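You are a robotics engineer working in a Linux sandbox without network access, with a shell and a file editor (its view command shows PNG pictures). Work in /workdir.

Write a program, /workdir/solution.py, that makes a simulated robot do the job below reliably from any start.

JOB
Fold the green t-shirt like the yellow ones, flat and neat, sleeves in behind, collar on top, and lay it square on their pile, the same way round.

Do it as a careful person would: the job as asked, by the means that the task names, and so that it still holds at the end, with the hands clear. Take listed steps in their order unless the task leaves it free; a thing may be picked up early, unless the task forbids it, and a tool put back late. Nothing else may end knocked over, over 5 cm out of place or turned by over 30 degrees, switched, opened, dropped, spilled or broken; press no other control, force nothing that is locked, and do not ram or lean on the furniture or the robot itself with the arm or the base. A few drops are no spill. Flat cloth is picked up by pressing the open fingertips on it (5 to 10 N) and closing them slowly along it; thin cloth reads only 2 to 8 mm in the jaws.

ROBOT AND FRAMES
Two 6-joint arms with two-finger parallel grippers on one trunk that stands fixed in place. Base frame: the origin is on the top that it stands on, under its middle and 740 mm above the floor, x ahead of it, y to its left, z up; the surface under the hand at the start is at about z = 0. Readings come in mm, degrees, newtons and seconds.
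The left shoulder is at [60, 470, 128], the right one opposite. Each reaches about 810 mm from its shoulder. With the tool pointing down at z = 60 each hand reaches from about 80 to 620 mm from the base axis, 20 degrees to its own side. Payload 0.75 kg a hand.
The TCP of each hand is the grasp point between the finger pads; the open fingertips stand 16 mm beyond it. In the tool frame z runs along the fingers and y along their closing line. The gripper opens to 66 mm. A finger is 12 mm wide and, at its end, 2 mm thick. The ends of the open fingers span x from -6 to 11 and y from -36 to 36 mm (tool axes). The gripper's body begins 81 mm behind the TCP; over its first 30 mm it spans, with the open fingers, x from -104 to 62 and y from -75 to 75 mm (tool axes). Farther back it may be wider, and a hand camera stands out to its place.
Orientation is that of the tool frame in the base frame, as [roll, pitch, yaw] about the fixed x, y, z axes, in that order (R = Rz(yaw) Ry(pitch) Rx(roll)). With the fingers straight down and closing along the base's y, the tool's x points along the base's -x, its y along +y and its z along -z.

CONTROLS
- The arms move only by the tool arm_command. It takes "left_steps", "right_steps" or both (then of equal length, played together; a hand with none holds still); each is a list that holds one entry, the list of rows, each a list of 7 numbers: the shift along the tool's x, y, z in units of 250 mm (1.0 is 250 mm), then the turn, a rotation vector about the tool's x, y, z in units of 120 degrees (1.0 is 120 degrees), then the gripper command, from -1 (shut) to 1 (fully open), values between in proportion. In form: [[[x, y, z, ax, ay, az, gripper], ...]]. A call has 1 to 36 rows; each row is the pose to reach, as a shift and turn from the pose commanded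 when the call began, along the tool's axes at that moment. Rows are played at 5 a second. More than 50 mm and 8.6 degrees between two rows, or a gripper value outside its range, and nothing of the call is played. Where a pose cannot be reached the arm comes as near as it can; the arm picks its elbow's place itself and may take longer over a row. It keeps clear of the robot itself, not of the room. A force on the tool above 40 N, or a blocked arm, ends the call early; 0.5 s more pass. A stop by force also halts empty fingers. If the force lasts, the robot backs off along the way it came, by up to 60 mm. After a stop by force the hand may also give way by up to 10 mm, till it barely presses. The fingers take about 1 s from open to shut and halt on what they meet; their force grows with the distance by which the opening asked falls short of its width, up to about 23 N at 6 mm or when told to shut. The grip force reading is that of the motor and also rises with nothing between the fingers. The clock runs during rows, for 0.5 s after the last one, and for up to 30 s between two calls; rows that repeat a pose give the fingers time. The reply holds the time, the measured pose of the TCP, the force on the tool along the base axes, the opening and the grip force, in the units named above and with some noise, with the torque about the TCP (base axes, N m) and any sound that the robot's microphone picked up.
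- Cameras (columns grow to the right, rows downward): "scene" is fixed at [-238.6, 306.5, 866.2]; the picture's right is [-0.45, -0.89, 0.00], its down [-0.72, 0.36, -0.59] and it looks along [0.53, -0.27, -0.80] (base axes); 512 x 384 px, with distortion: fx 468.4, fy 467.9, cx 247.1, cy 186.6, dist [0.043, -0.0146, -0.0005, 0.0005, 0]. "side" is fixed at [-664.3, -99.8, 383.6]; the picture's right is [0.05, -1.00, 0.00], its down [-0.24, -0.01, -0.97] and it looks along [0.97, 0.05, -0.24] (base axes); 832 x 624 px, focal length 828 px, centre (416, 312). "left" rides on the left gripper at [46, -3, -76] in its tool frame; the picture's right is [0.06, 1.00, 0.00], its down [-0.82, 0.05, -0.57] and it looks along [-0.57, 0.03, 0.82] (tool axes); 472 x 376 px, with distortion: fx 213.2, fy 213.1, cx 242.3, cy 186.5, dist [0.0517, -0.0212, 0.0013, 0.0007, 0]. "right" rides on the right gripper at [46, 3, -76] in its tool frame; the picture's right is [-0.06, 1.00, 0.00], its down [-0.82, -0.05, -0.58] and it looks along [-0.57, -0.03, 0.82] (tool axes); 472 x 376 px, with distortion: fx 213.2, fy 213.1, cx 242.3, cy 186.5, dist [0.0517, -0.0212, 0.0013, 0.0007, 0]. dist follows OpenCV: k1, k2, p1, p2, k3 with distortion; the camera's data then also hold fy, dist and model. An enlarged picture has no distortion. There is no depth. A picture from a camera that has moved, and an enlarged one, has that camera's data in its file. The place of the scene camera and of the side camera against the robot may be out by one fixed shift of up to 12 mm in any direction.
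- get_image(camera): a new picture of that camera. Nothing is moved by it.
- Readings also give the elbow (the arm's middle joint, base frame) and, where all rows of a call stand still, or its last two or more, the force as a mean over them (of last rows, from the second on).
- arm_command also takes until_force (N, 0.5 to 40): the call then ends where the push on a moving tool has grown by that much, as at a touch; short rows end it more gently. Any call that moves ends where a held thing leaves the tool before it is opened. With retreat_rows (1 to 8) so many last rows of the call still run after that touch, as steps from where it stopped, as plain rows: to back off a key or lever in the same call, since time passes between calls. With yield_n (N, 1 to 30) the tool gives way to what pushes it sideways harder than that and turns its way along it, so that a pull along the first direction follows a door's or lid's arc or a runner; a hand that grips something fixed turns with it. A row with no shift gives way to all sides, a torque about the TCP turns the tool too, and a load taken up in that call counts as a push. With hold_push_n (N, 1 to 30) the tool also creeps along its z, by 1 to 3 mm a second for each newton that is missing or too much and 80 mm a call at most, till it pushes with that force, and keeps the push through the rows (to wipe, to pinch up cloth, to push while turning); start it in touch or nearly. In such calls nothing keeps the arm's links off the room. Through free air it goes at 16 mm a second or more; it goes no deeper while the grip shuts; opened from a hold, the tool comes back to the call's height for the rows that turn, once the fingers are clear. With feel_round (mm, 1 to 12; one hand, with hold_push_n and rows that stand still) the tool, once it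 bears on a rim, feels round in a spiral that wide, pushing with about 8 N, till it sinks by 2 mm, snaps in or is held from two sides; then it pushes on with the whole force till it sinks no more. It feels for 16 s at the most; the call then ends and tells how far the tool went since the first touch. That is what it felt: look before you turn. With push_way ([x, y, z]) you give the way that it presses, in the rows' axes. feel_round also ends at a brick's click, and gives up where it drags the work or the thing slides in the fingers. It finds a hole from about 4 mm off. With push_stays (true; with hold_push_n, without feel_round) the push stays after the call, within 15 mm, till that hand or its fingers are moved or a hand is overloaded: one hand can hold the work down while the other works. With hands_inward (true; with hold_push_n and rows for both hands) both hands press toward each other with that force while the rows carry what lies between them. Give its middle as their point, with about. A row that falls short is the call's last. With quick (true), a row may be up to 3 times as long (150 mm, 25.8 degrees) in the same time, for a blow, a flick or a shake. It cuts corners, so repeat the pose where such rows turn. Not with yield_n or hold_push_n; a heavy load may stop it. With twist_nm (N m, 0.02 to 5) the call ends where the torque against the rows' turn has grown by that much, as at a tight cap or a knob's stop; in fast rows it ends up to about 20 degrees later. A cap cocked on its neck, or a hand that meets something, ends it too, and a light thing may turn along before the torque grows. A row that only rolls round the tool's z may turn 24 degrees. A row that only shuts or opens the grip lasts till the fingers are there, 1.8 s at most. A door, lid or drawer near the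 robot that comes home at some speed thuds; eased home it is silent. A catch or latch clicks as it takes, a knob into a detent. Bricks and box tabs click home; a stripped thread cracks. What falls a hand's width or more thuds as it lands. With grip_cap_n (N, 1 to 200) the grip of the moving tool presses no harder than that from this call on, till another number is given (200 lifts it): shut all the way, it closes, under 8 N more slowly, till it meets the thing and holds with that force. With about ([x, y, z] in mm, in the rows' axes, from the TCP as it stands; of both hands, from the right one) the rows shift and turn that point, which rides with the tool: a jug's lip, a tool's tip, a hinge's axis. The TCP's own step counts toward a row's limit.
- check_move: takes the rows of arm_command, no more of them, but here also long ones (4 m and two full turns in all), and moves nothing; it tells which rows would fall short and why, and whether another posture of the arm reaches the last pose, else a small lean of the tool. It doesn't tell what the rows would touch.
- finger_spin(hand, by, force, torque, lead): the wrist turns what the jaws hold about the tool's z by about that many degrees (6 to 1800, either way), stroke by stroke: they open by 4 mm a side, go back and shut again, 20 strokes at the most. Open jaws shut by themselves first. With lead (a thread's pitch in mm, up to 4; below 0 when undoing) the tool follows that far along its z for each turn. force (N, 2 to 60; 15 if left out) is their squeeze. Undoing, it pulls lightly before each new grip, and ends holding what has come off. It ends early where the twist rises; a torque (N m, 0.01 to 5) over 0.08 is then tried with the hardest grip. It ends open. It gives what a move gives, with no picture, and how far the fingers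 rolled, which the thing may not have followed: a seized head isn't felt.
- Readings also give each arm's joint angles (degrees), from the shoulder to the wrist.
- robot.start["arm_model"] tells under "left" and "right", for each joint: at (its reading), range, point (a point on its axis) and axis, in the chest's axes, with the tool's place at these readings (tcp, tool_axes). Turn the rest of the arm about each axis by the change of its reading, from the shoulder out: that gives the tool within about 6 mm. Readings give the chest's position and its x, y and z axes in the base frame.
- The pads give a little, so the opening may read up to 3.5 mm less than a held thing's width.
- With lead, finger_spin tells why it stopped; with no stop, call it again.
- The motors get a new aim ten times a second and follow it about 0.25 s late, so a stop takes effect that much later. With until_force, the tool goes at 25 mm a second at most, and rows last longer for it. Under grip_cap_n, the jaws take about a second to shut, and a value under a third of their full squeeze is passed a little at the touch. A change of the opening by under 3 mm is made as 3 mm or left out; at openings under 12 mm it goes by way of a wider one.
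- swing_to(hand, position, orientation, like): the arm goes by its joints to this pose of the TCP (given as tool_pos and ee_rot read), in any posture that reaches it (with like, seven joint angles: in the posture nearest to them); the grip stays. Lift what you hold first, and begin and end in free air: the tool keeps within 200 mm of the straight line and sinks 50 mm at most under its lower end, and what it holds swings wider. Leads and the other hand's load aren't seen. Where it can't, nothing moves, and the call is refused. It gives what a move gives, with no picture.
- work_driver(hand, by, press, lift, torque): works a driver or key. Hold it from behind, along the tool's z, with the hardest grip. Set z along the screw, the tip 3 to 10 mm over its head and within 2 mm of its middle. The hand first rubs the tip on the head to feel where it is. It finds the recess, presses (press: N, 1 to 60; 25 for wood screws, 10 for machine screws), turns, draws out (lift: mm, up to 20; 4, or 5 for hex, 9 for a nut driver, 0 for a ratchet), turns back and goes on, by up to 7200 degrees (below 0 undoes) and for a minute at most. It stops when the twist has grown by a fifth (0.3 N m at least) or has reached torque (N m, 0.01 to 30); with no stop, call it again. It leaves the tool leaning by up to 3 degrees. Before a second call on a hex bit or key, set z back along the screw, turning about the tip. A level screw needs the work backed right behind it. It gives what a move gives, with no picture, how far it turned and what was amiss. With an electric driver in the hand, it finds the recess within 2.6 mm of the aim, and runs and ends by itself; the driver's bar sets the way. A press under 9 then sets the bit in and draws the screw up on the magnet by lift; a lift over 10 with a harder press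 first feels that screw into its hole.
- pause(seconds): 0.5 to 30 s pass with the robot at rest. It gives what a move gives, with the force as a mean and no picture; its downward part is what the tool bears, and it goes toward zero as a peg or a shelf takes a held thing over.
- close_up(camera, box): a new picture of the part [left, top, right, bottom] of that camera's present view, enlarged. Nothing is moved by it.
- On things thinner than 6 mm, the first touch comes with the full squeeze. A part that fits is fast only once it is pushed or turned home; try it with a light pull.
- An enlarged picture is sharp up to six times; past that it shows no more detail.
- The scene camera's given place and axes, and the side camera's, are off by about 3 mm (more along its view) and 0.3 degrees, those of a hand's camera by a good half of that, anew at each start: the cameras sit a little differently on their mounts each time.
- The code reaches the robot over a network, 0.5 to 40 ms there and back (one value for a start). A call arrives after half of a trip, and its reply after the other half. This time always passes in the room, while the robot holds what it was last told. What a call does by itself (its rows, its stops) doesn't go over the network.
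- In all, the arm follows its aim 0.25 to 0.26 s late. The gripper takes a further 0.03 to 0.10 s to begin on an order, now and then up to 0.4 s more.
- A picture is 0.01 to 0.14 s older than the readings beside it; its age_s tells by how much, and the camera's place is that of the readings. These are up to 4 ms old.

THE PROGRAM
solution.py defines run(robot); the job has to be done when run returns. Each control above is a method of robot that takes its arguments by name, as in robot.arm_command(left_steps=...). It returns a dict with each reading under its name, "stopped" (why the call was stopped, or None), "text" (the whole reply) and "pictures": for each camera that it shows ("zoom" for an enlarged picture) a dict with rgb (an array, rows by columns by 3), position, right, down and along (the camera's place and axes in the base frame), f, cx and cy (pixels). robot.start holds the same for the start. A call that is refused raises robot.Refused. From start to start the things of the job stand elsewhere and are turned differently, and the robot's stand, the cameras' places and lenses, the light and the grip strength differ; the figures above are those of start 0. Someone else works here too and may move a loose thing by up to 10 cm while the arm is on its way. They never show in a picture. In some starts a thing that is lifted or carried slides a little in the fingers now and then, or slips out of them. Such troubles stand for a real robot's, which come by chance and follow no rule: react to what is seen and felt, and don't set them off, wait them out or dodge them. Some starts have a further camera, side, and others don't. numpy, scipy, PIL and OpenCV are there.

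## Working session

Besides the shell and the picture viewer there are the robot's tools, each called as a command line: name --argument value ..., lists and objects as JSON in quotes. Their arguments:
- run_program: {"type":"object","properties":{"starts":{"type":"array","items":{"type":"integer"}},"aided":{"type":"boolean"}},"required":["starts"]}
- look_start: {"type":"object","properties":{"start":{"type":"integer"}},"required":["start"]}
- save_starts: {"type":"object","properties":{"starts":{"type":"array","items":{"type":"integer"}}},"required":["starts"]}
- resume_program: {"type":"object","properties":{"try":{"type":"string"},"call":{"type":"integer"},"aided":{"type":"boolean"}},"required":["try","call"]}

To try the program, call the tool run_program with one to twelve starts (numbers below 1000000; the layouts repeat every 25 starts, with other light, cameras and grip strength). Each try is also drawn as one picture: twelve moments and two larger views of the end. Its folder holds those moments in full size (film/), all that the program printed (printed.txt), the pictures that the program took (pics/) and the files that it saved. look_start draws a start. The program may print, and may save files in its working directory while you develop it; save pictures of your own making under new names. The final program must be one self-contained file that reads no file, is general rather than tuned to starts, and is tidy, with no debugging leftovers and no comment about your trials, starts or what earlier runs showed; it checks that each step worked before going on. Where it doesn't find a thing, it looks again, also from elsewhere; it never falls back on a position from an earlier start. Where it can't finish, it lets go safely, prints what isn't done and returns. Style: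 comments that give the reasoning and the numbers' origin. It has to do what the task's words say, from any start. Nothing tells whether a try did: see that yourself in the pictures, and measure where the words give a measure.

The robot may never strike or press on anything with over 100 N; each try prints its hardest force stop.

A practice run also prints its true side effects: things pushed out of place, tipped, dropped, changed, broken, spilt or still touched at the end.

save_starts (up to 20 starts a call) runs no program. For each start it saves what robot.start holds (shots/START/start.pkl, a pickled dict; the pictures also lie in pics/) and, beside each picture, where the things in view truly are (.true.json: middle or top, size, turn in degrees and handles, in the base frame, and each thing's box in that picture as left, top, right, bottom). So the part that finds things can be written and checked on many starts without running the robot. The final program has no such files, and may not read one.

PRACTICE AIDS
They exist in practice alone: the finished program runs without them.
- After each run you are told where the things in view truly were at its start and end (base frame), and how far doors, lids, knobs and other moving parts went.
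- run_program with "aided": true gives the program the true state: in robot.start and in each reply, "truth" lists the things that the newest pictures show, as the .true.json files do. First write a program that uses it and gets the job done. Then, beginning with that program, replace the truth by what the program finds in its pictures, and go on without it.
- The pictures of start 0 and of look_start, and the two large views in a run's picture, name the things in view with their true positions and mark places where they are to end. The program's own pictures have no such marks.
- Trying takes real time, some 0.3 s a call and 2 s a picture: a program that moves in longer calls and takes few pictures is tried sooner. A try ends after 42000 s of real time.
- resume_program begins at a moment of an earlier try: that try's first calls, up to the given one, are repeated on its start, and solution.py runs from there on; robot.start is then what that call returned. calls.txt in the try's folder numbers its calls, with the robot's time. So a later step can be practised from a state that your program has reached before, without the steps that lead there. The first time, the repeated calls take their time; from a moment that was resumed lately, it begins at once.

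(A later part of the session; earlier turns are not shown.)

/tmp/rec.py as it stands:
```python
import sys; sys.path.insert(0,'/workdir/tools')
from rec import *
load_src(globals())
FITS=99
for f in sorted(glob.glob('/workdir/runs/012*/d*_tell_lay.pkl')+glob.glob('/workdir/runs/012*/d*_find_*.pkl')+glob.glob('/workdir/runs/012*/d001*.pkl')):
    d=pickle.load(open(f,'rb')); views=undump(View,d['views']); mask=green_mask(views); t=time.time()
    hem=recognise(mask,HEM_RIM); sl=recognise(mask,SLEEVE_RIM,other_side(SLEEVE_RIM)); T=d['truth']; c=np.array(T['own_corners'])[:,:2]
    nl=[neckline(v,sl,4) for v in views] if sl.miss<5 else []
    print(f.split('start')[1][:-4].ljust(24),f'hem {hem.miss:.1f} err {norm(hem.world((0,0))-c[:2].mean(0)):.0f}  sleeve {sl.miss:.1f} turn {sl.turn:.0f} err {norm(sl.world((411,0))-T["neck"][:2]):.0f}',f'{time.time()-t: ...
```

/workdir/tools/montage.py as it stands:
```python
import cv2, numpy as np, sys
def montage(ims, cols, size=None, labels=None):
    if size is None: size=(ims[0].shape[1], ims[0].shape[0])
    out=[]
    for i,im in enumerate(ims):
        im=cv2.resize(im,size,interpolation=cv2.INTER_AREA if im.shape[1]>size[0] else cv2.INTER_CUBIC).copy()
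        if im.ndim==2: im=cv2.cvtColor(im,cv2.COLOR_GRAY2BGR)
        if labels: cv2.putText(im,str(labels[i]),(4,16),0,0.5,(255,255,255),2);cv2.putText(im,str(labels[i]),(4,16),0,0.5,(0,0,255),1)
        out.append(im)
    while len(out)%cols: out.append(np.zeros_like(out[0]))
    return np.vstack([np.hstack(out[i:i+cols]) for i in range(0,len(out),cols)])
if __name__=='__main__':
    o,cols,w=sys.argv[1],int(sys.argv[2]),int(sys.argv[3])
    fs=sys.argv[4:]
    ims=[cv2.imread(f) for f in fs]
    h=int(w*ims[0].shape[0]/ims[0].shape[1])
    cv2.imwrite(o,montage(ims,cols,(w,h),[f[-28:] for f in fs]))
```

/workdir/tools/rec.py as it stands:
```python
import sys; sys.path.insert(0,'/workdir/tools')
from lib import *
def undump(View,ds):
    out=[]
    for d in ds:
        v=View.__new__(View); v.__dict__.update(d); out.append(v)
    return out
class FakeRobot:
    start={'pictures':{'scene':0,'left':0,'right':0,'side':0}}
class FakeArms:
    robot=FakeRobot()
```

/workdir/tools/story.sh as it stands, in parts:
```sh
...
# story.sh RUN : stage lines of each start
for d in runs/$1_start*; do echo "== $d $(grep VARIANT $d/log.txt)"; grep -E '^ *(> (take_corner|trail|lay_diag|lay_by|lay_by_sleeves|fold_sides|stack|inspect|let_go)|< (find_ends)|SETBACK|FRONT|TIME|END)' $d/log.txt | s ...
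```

```bash
cd /workdir; BOX="(100,700,-350,400)" python3 tools/top.py view/top.jpg 5 $(ls runs/014_start406/d*find_ends.pkl | tail -n +2) $(ls runs/014_start415/d*find_ends.pkl | tail -n +3) $(ls runs/014_start421/d*find_ends.pkl | tail -n +2) $(for s in 405 418 407 412 408 411 416; do ls runs/014_start$s/d*find_ends.pkl | sed -n 2p; done) $(for s in 409 420; do ls runs/014_start$s/d*find_ends.pkl | sed -n 2,4p; done); for s in 405 406 407 412 415 418 421; do echo == $s; grep -E "SNAP.*(trail|nip|carry)" runs/014_start$s/log.txt | sed -E 's/ +/ /g; s/corners //; s/open.*//' | cut -c1-170 | head -8; done
```

```text
== 405
 SNAP 3 nip [[184, 110, 3], [160, 169, 2], [230, 191, 1], [47, 125, 1]] neck [135, 214, 2] 
 SNAP 5 trail [[364, 3, 346], [297, 27, 188], [346, -78, 140], [405, -6, 360]] neck [394, -20, 240] 
 SNAP 6 trail [[123, 252, 83], [158, 219, 2], [197, 81, 2], [163, 227, 89]] neck [189, 155, 40] 
 SNAP 7 nip [[122, 251, 82], [158, 219, 2], [184, 80, 21], [163, 224, 89]] neck [188, 154, 41] 
 SNAP 11 trail [[355, -4, 49], [373, -58, 209], [349, 9, 540], [431, -6, 91]] neck [443, -37, 333] 
 SNAP 12 trail [[354, -70, 2], [350, -218, 2], [361, -334, 260], [395, -60, 1]] neck [416, -269, 26] 
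 SNAP 13 nip [[354, -70, 2], [350, -218, 2], [361, -335, 260], [392, -57, 1]] neck [419, -268, 28] 
 SNAP 15 carry [[99, 146, 127], [105, -132, 100], [148, -294, 383], [139, 192, 335]] neck [169, -57, 270] 
== 406
 SNAP 3 nip [[167, 131, 3], [135, 186, 2], [202, 218, 1], [32, 139, 23]] neck [105, 226, 2] 
 SNAP 5 trail [[426, -22, 354], [373, 30, 180], [355, -68, 130], [333, -25, 523]] neck [387, -13, 273] 
 SNAP 6 trail [[172, 256, 84], [188, 209, 2], [221, 82, 5], [86, 240, 254]] neck [157, 239, 18] 
 SNAP 7 nip [[173, 259, 84], [189, 206, 2], [219, 74, 28], [85, 241, 252]] neck [160, 241, 18] 
 SNAP 11 trail [[352, -25, 44], [376, -62, 208], [374, -3, 533], [442, 42, 86]] neck [446, -35, 330] 
 SNAP 12 trail [[345, -36, 2], [347, -233, 2], [371, -358, 259], [438, -57, 1]] neck [387, -293, 21] 
 SNAP 13 nip [[333, -40, 10], [347, -233, 1], [370, -359, 259], [429, -52, 1]] neck [386, -294, 20] 
 SNAP 15 carry [[196, 227, 364], [154, 10, 170], [178, -279, 380], [192, 185, 200]] neck [197, -59, 237] 
== 407
 SNAP 3 nip [[110, 138, 3], [89, 198, 2], [160, 217, 1], [-26, 167, 2]] neck [67, 244, 2] 
 SNAP 5 trail [[288, -10, 352], [267, -52, 184], [175, -55, 141], [326, -33, 380]] neck [300, -33, 245] 
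 SNAP 6 trail [[200, 331, 73], [265, 184, 1], [176, 154, 1], [257, 358, 88]] neck [263, 236, 2] 
 SNAP 7 nip [[203, 329, 71], [265, 182, 2], [179, 148, 1], [260, 352, 84]] neck [266, 235, 2] 
 SNAP 11 trail [[329, 98, 115], [416, -24, 232], [370, -4, 516], [447, 21, 192]] neck [376, -21, 432] 
 SNAP 12 trail [[344, -47, 2], [389, -243, 2], [368, -354, 209], [419, -180, 2]] neck [396, -356, 119] 
 SNAP 13 nip [[353, -44, 25], [389, -243, 2], [368, -355, 209], [419, -180, 2]] neck [398, -357, 118] 
 SNAP 15 carry [[129, 253, 382], [98, 65, 193], [123, -215, 321], [138, 74, 135]] neck [137, -161, 243] 
== 412
 SNAP 3 nip [[224, 130, 3], [189, 184, 2], [253, 219, 1], [85, 126, 14]] neck [156, 223, 2] 
 SNAP 5 trail [[420, -9, 345], [396, 49, 173], [303, -36, 130], [348, -16, 519]] neck [384, -9, 257] 
 SNAP 6 trail [[129, 172, 81], [202, 173, 2], [141, 67, 1], [40, 178, 243]] neck [154, 150, 23] 
 SNAP 7 nip [[132, 172, 81], [203, 171, 2], [147, 62, 1], [39, 179, 241]] neck [157, 146, 20] 
 SNAP 11 trail [[359, 8, 60], [406, -42, 184], [411, -40, 478], [450, -8, 159]] neck [390, 66, 394] 
 SNAP 12 trail [[365, -54, 2], [357, -193, 7], [361, -372, 204], [421, -172, 13]] neck [404, -258, 124] 
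 SNAP 13 nip [[376, -53, 15], [357, -193, 7], [359, -373, 204], [421, -171, 13]] neck [404, -259, 124] 
 SNAP 15 carry [[209, 281, 363], [165, 89, 173], [140, -218, 330], [211, 120, 147]] neck [170, -111, 260] 
== 415
 SNAP 3 nip [[185, 163, 3], [136, 203, 2], [186, 257, 1], [58, 116, 19]] neck [93, 230, 2] 
 SNAP 5 trail [[361, -8, 189], [362, -72, 41], [331, 58, 61], [333, -21, 537]] neck [321, -37, 279] 
 SNAP 6 trail [[247, 133, 20], [323, -27, 2], [282, 89, 1], [82, 236, 254]] neck [92, 208, 4] 
 SNAP 7 nip [[247, 133, 20], [325, -30, 2], [282, 89, 1], [82, 237, 253]] neck [91, 208, 3] 
 SNAP 14 nip [[256, 97, 11], [332, -25, 23], [282, 89, 1], [209, 46, 70]] neck [195, 23, 41] 
 SNAP 16 trail [[397, -56, 259], [337, -17, 525], [434, -1, 204], [292, 46, 46]] neck [401, -4, 84] 
 SNAP 17 trail [[81, 166, 13], [91, 238, 253], [248, 233, 1], [228, 22, 1]] neck [333, 59, 2] 
 SNAP 18 nip [[81, 166, 13], [91, 239, 251], [248, 233, 1], [228, 21, 1]] neck [339, 62, 9] 
== 418
 SNAP 3 nip [[233, 168, 2], [199, 220, 2], [263, 255, 1], [96, 160, 21]] neck [166, 259, 2] 
 SNAP 5 trail [[302, -81, 365], [307, -16, 195], [214, -93, 142], [232, -41, 531]] neck [286, -51, 276] 
 SNAP 6 trail [[274, 376, 78], [256, 237, 1], [261, 87, 1], [250, 294, 249]] neck [252, 298, 4] 
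 SNAP 7 nip [[277, 368, 75], [256, 237, 1], [255, 93, 18], [250, 294, 248]] neck [253, 298, 4] 
 SNAP 11 trail [[357, 75, 46], [314, 14, 207], [332, 66, 524], [396, 73, 75]] neck [328, 0, 308] 
 SNAP 12 trail [[305, 22, 2], [93, -83, 2], [25, -118, 248], [322, 23, 1]] neck [119, -129, 31] 
 SNAP 13 nip [[299, 34, 11], [93, -83, 2], [25, -119, 247], [315, 36, 10]] neck [128, -133, 35] 
 SNAP 15 carry [[174, 168, 83], [142, -108, 80], [157, -221, 378], [209, 264, 378]] neck [202, 11, 294] 
== 421
 SNAP 3 nip [[116, 146, 3], [76, 195, 2], [137, 236, 1], [-20, 128, 21]] neck [40, 230, 2] 
 SNAP 5 trail [[444, -25, 352], [382, 59, 173], [387, -56, 126], [357, -20, 527]] neck [396, 2, 268] 
 SNAP 6 trail [[134, 162, 79], [168, 189, 2], [219, 58, 1], [47, 173, 247]] neck [135, 185, 20] 
 SNAP 7 nip [[137, 166, 78], [169, 189, 2], [218, 52, 17], [46, 175, 246]] neck [135, 186, 20] 
 SNAP 11 trail [[331, -49, 45], [377, -39, 207], [362, 8, 534], [376, 41, 84]] neck [448, 32, 325] 
 SNAP 12 trail [[329, -63, 2], [326, -232, 1], [362, -348, 251], [387, -51, 3]] neck [405, -295, 21] 
 SNAP 13 nip [[329, -62, 2], [326, -231, 1], [361, -349, 250], [380, -50, 1]] neck [405, -294, 20] 
 SNAP 15 carry [[151, 274, 248], [110, 7, 175], [154, -254, 377], [161, 210, 205]] neck [157, -32, 242] 
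```

View /workdir/view/top.jpg

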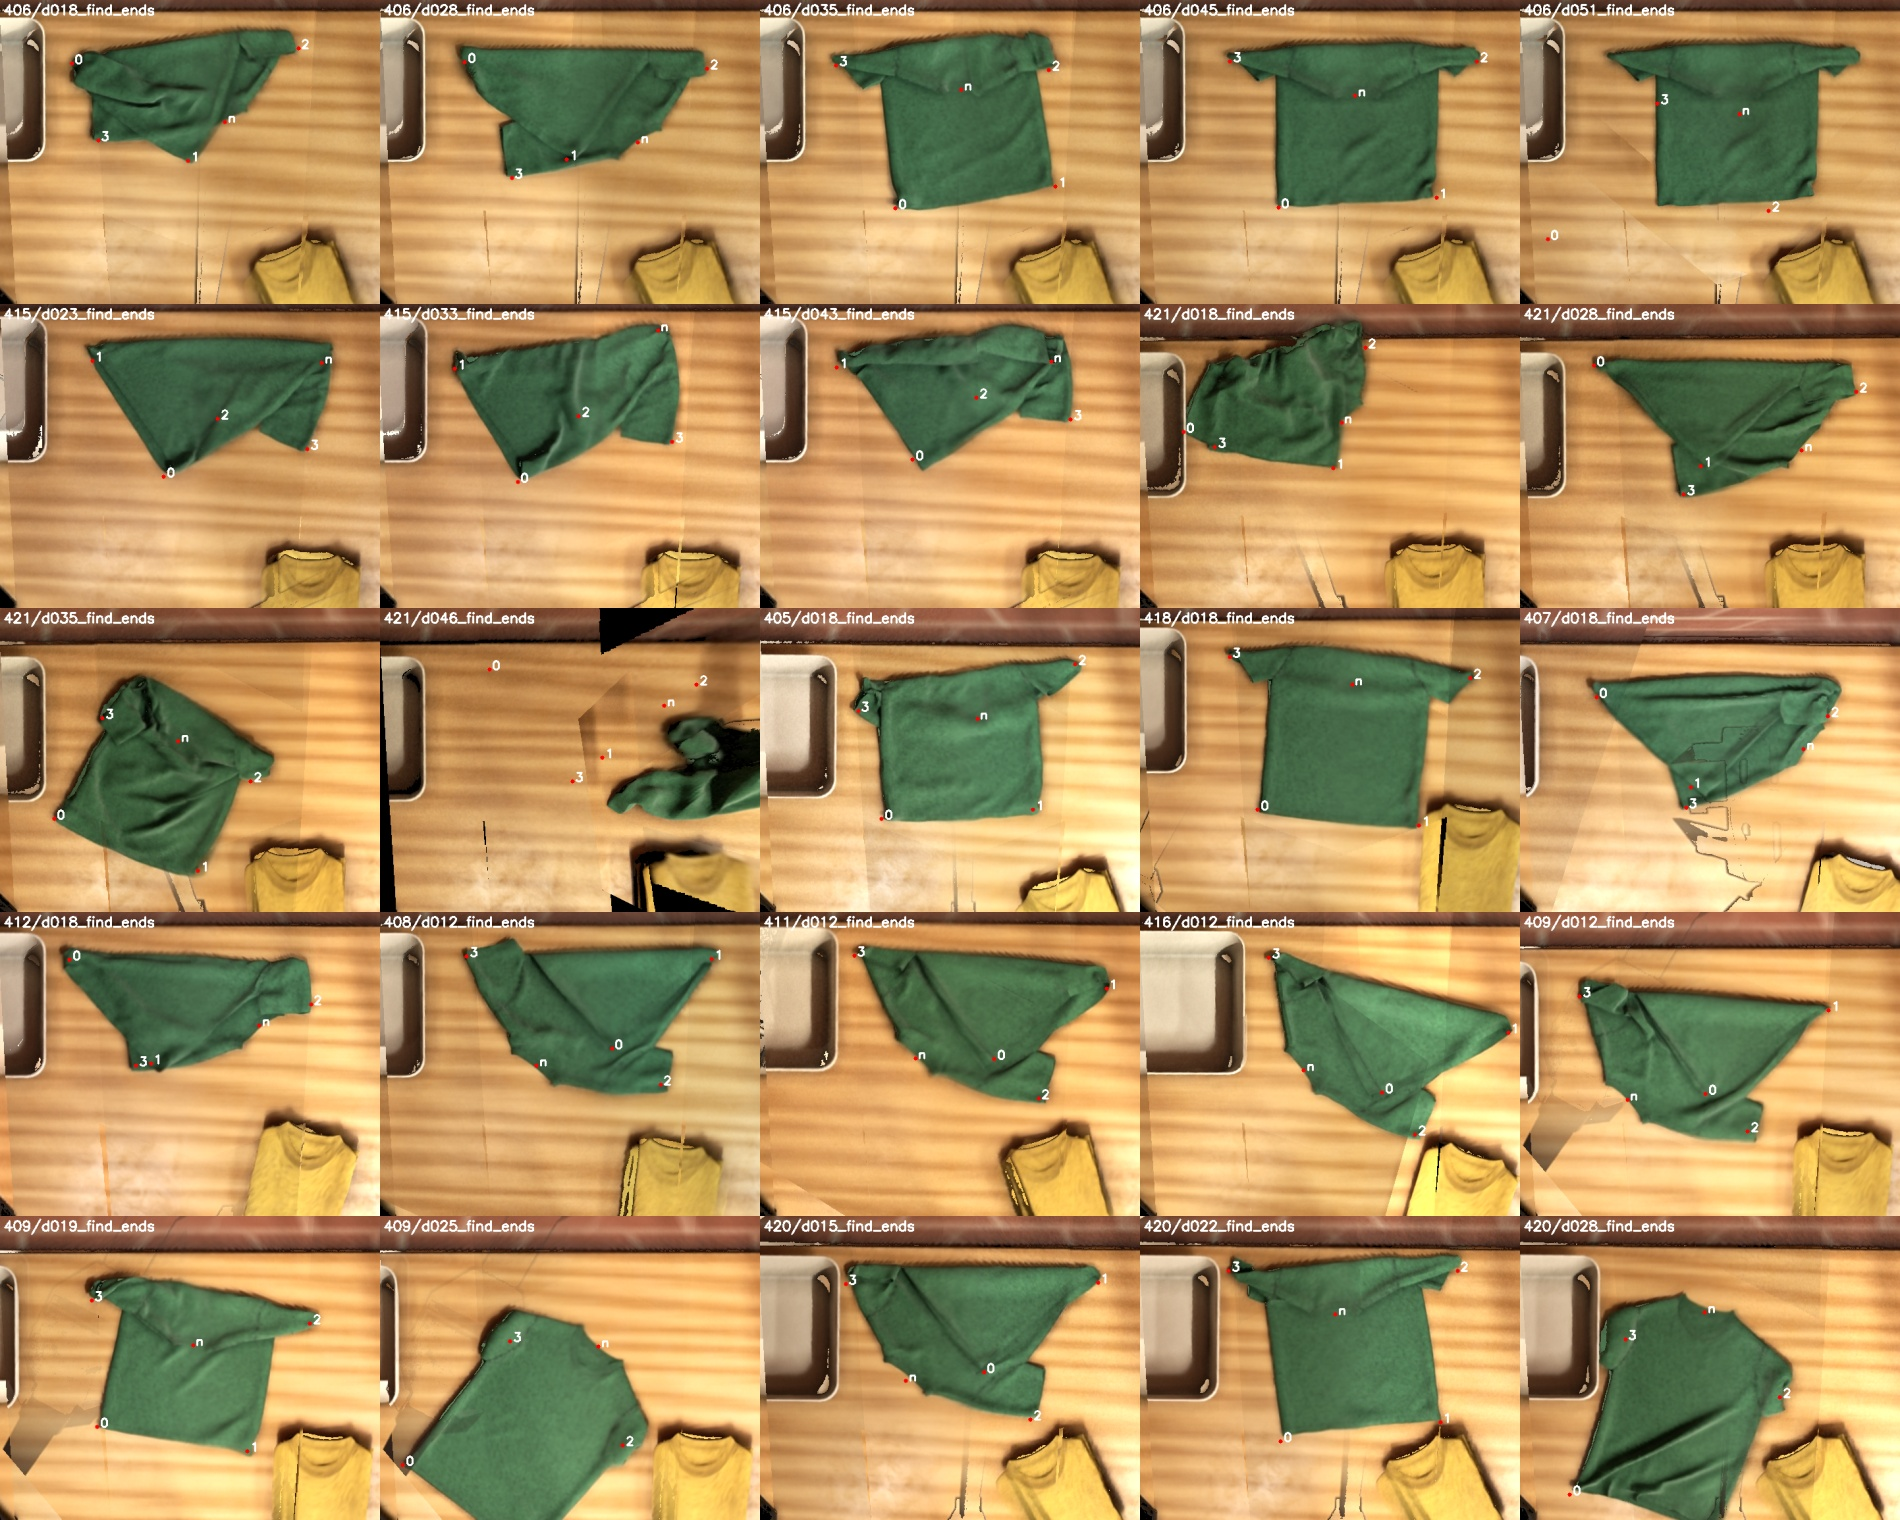

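```bash
cd /workdir; wc -l src/*.py dev/*.py tools/*; cat src/a_head.py src/b_kin.py src/c_arms.py
```

```text
    68 src/a_head.py
    72 src/b_kin.py
   132 src/c_arms.py
   161 src/d_view.py
   178 src/e_see.py
    94 src/f_room.py
   273 src/g_skills.py
   113 src/h_shirt.py
   286 src/i_job.py
    24 dev/aided1.py
    91 dev/hooks.py
     9 dev/var1.py
    13 dev/var2.py
    13 dev/var3.py
    20 dev/var4.py
    10 tools/after.py
    77 tools/ba.py
    10 tools/baskets.py
     5 tools/build.py
    31 tools/cam.py
     3 tools/colours.py
    30 tools/dry.py
     3 tools/kin_all.sh
     4 tools/lib.py
    17 tools/montage.py
    27 tools/necks.py
    18 tools/nips.py
    14 tools/pick.py
    30 tools/places.py
    11 tools/rec.py
    47 tools/sfm.py
    11 tools/sheet.py
    13 tools/shots.py
   150 tools/sim.py
    33 tools/stages.py
     3 tools/story.sh
    15 tools/templ.py
    21 tools/top.py
     7 tools/truth.py
  2137 total
"""Fold the green t-shirt like the yellow ones and lay it on their pile.

Units: mm, degrees, base frame.
"""
import contextlib
import itertools

import cv2
import numpy as np
from scipy import ndimage, optimize, special
from scipy.spatial.transform import Rotation as Rot

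HANDS = L, R = 'left', 'right'
SIDE, OTHER = {L: 1, R: -1}, {L: R, R: L}


class Setback(Exception):
    """A step did not work; the shirt has to be looked at anew."""


class Blocked(Setback):
    """A move was not begun, because it is out of reach or its way is not free."""


def unit(degrees):
    return np.array([np.cos(np.radians(degrees)), np.sin(np.radians(degrees))])


def heading(v):
    return float(np.degrees(np.arctan2(v[1], v[0])))


def wrap(degrees, period=360):
    return (degrees + period / 2) % period - period / 2


def norm(v):
    return np.linalg.norm(v, axis=-1)


def at(xy, z):
    return np.array([xy[0], xy[1], z], float)


def placed(points, origin, turn):
    """Plane points, turned about zero and then shifted to origin."""
    c, s = unit(turn)
    return np.asarray(points, float) @ np.array([[c, s], [-s, c]]) + origin



def along(points, spacing=8.):
    """Evenly spread points on a line through the given ones."""
    return np.vstack([np.linspace(a, b, int(norm(np.subtract(b, a)) / spacing) + 1, endpoint=False)
                      for a, b in zip(points, points[1:])])


class Lie:
    """How a thing lies: the origin and heading of its own frame on the table."""

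    def __init__(self, origin, turn):
        self.origin, self.turn = origin, turn

    def world(self, points):
        return placed(points, self.origin, self.turn)

    def own(self, points):
        return placed(points - self.origin, 0, -self.turn)

# ---------------------------------------------------------------- kinematics
# Lengths and joint ranges are those of robot.start["arm_model"]. The upper arm is bent, so the
# line from shoulder to elbow leans 11.3 degrees more than the shoulder joint reads.
SHOULDER = {h: np.array([60., 470. * SIDE[h], 128.]) for h in HANDS}
UPPER_ARM, FOREARM, HAND, CRANK = 305.9, 300., 200., 11.3
# The elbow is kept 20 degrees short of straight, where the arm would crawl.
JOINT_MIN = np.array([-175, -104, 22, -175, -105, -175])
JOINT_MAX = np.array([175, 70, 178, 175, 126, 175])
OPEN, FINGERTIP = 66., 16.    # full opening; how far the fingertips stand beyond the TCP


def rot_y(degrees):
    c, s = unit(degrees)
    return np.array([[c, 0, s], [0, 1, 0], [-s, 0, c]])


def rot_z(degrees):
    c, s = unit(degrees)
    return np.array([[c, -s, 0], [s, c, 0], [0, 0, 1]])


def forward(hand, q):
    """TCP and tool axes (as columns) at the joint angles q."""
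    base = rot_z(q[0])
    fore = base @ rot_y(q[1] + q[2])
    axes = fore @ rot_z(q[3]) @ rot_y(q[4]) @ rot_z(q[5])
    elbow = SHOULDER[hand] + UPPER_ARM * (base @ rot_y(q[1] + CRANK))[:, 2]
    return elbow + FOREARM * fore[:, 2] + HAND * axes[:, 2], axes


def inverse(hand, pos, axes):
    """Joint angles (elbow up) for a pose of the TCP, or None where it is out of reach."""
    wrist = pos - HAND * axes[:, 2] - SHOULDER[hand]
    out = np.hypot(wrist[0], wrist[1])
    span = np.hypot(out, wrist[2])
    if not 60 < span < UPPER_ARM + FOREARM:
        return None
    at_shoulder = np.arccos((UPPER_ARM ** 2 + span ** 2 - FOREARM ** 2) / (2 * UPPER_ARM * span))
    at_elbow = np.arccos((UPPER_ARM ** 2 + FOREARM ** 2 - span ** 2) / (2 * UPPER_ARM * FOREARM))
    q0 = heading(wrist)
    q1 = np.degrees(np.arctan2(out, wrist[2]) - at_shoulder) - CRANK
    q2 = 180 - np.degrees(at_elbow) + CRANK
    rest = (rot_z(q0) @ rot_y(q1 + q2)).T @ axes
    q3 = wrap(heading(rest[:2, 2]), 180)
    rest = rot_z(q3).T @ rest
    return np.array([q0, q1, q2, q3, heading(rest[[2, 0], 2]), heading(rest[1, [1, 0]])])


def in_reach(q):
    """Whether these joint angles exist and keep 2 degrees off the stops."""
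    return q is not None and min((q - JOINT_MIN).min(), (JOINT_MAX - q).min()) > 2


def joint_angles(hand, reading):
    """The six moving joints as forward() counts them; the left arm's rolls read mirrored."""
    q = np.array(reading[hand + '_joint angles'], float)[[0, 1, 3, 4, 5, 6]]
    q[[0, 3, 5]] *= -SIDE[hand]
    return q


def azimuth(hand, pos):
    return heading(np.subtract(pos[:2], SHOULDER[hand][:2]))


def turned(axes, rotvec_degrees):
    return cv2.Rodrigues(np.radians(np.float64(rotvec_degrees)))[0] @ axes


def tool_axes(yaw, lean=(0, 0)):
    """Fingers down and closing across the heading yaw, then leant by so many degrees to x and y."""
    return turned(rot_z(yaw) @ rot_y(180), (lean[1], -lean[0], 0))

# -------------------------------------------------------------------- moving
GRIP = 20.    # N; asked for as a force, the grip is as firm on a thin wad as on a thick one


class Pose:
    """Where a hand's fingertips are to be, its yaw and lean (see tool_axes), and its opening."""

    def __init__(self, tip, yaw, lean=(0, 0), opening=OPEN):
        self.tip, self.lean = np.array(tip, float), np.array(lean, float)
        self.yaw, self.opening = yaw, opening

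    def but(self, **changes):
        return Pose(**{**vars(self), **changes})

    def moved(self, xy=(0, 0), z=0., **changes):
        return self.but(tip=self.tip + at(xy, z), **changes)

    def toward(self, other, part):
        return Pose(**{k: v + (vars(other)[k] - v) * part for k, v in vars(self).items()})


class Arms:
    """Moves the hands through poses of the base frame and keeps track of what was commanded."""

    def __init__(self, robot):
        self.robot, self.reading = robot, robot.start
        self.offsets, self.room = {h: np.zeros(6) for h in HANDS}, None
        self.commanded = {h: self.read_pose(h) for h in HANDS}
        self.pose = {h: Pose(self.tip(h), heading(-self.commanded[h][1][:2, 0]), opening=self.width(h))
                     for h in HANDS}

    def read_pose(self, hand):
        return (np.array(self.reading[hand + '_tool_pos'], float),
                Rot.from_euler('xyz', self.reading[hand + '_ee_rot'], degrees=True).as_matrix())

    def tip(self, hand):
        """Where the fingertips truly are: the reading, corrected by the joints' offsets."""
        q = joint_angles(hand, self.reading)
        tcp, axes = forward(hand, q + self.offsets[hand])
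        return self.read_pose(hand)[0] + tcp - forward(hand, q)[0] + FINGERTIP * axes[:, 2]

    def width(self, hand):
        return self.reading[hand + '_gripper_width']

    def holds(self, hand):
        """Empty jaws shut to 0.0; the thinnest pinch of cloth reads over a millimetre."""
        return self.pose[hand].opening == 0 and self.width(hand) > 0.6

    def body(self, hand):
        return body(hand, joint_angles(hand, self.reading) + self.offsets[hand])

    def clearance(self, bodies):
        gaps = [self.room.clearance(balls) for balls in bodies.values()] if self.room else []
        return min([gap_between(*bodies.values())] + gaps)

    def joints_for(self, hand, pose, most_tilt=130):
        """Joint readings for a pose. High or far poses are reached by tilting the tool outward."""
        upright, across = tool_axes(pose.yaw, pose.lean), at(unit(azimuth(hand, pose.tip) - 90), 0)
        swing = turned(np.eye(3), 3 * across)
        axes = upright
        for _ in range(0, most_tilt + 1, 3):
            q = inverse(hand, pose.tip - FINGERTIP * axes[:, 2], axes)
            if q is not None and in_reach(q - self.offsets[hand]):
                return q - self.offsets[hand]
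            axes = swing @ axes
        return None

    def move(self, *legs, step=45.):
        """Go through the legs (hand -> Pose; 'step' -> mm a row) on straight lines, both hands at once."""
        hands = [h for h in HANDS if any(h in leg for leg in legs)]
        if not hands:
            return
        now, aims = dict(self.pose), []
        for leg in legs:
            end = {h: leg.get(h, now[h]) for h in hands}
            count = max(max(norm(end[h].tip - now[h].tip) / leg.get('step', step),
                            norm(at(end[h].lean - now[h].lean, end[h].yaw - now[h].yaw)) / 7.5)
                        for h in hands)
            count = max(int(np.ceil(count)), 1)
            aims += [{h: now[h].toward(end[h], k / count) for h in hands} for k in range(1, count + 1)]
            now = end
        rows = self.rows_for(aims)
        for first in range(0, len(rows), 36):
            self.play(rows[first:first + 36])

    def rows_for(self, aims):
        """hand -> (TCP, axes, Pose) for each row, with rows added where a step would be too long."""
        rows, last = [], dict(self.commanded)
        bodies = {h: self.body(h) for h in HANDS}
        # A hand that is already too close to something may still move away from it.
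        least = min(self.clearance(bodies) - 5, -5)
        for aim in aims:
            goal = {}
            for hand, pose in aim.items():
                q = self.joints_for(hand, pose)
                if q is None:
                    raise Blocked(f'the {hand} hand cannot reach {pose.tip.round()}')
                goal[hand], bodies[hand] = forward(hand, q), body(hand, q + self.offsets[hand])
            if self.clearance(bodies) < least:
                raise Blocked('the way of a hand is not free')
            shift = {h: goal[h][0] - last[h][0] for h in aim}
            turn = {h: Rot.from_matrix(goal[h][1] @ last[h][1].T).as_rotvec(degrees=True) for h in aim}
            count = 1 + int(max(max(norm(shift[h]) / 49.5, norm(turn[h]) / 8.5) for h in aim))
            for part in np.arange(1, count + 1) / count:
                rows.append({h: (last[h][0] + part * shift[h], turned(last[h][1], part * turn[h]), aim[h])
                             for h in aim})
            last = goal
        return rows

    def play(self, rows):
        steps = {}
        for hand in rows[0]:
            origin, frame = self.commanded[hand]
            steps[hand + '_steps'] = [[
                [*map(float, frame.T @ (pos - origin) / 250),
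                 *map(float, Rot.from_matrix(frame.T @ axes).as_rotvec(degrees=True) / 120),
                 float(np.clip(2 * pose.opening / OPEN - 1, -1, 1))]
                for pos, axes, pose in (row[hand] for row in rows)]]
        self.reading = self.robot.arm_command(**steps, grip_cap_n=GRIP)
        # Lag and friction leave a hand up to 30 mm off its aim; more than that is a row that fell short.
        short = ('out of reach' in self.reading['text']
                 or max(norm(self.read_pose(h)[0] - rows[-1][h][0]) for h in rows[0]) > 45)
        if not (self.reading['stopped'] or short):
            for hand, (pos, axes, pose) in rows[-1].items():
                self.commanded[hand], self.pose[hand] = (pos, axes), pose
            return
        reached = min(rows, key=lambda row: sum(norm(self.read_pose(h)[0] - row[h][0]) for h in row))
        for hand in reached:
            self.commanded[hand] = self.read_pose(hand)
            self.pose[hand] = reached[hand][2].but(tip=self.tip(hand))
        raise Setback(self.reading['stopped'] or 'a hand fell short of its aim')
```

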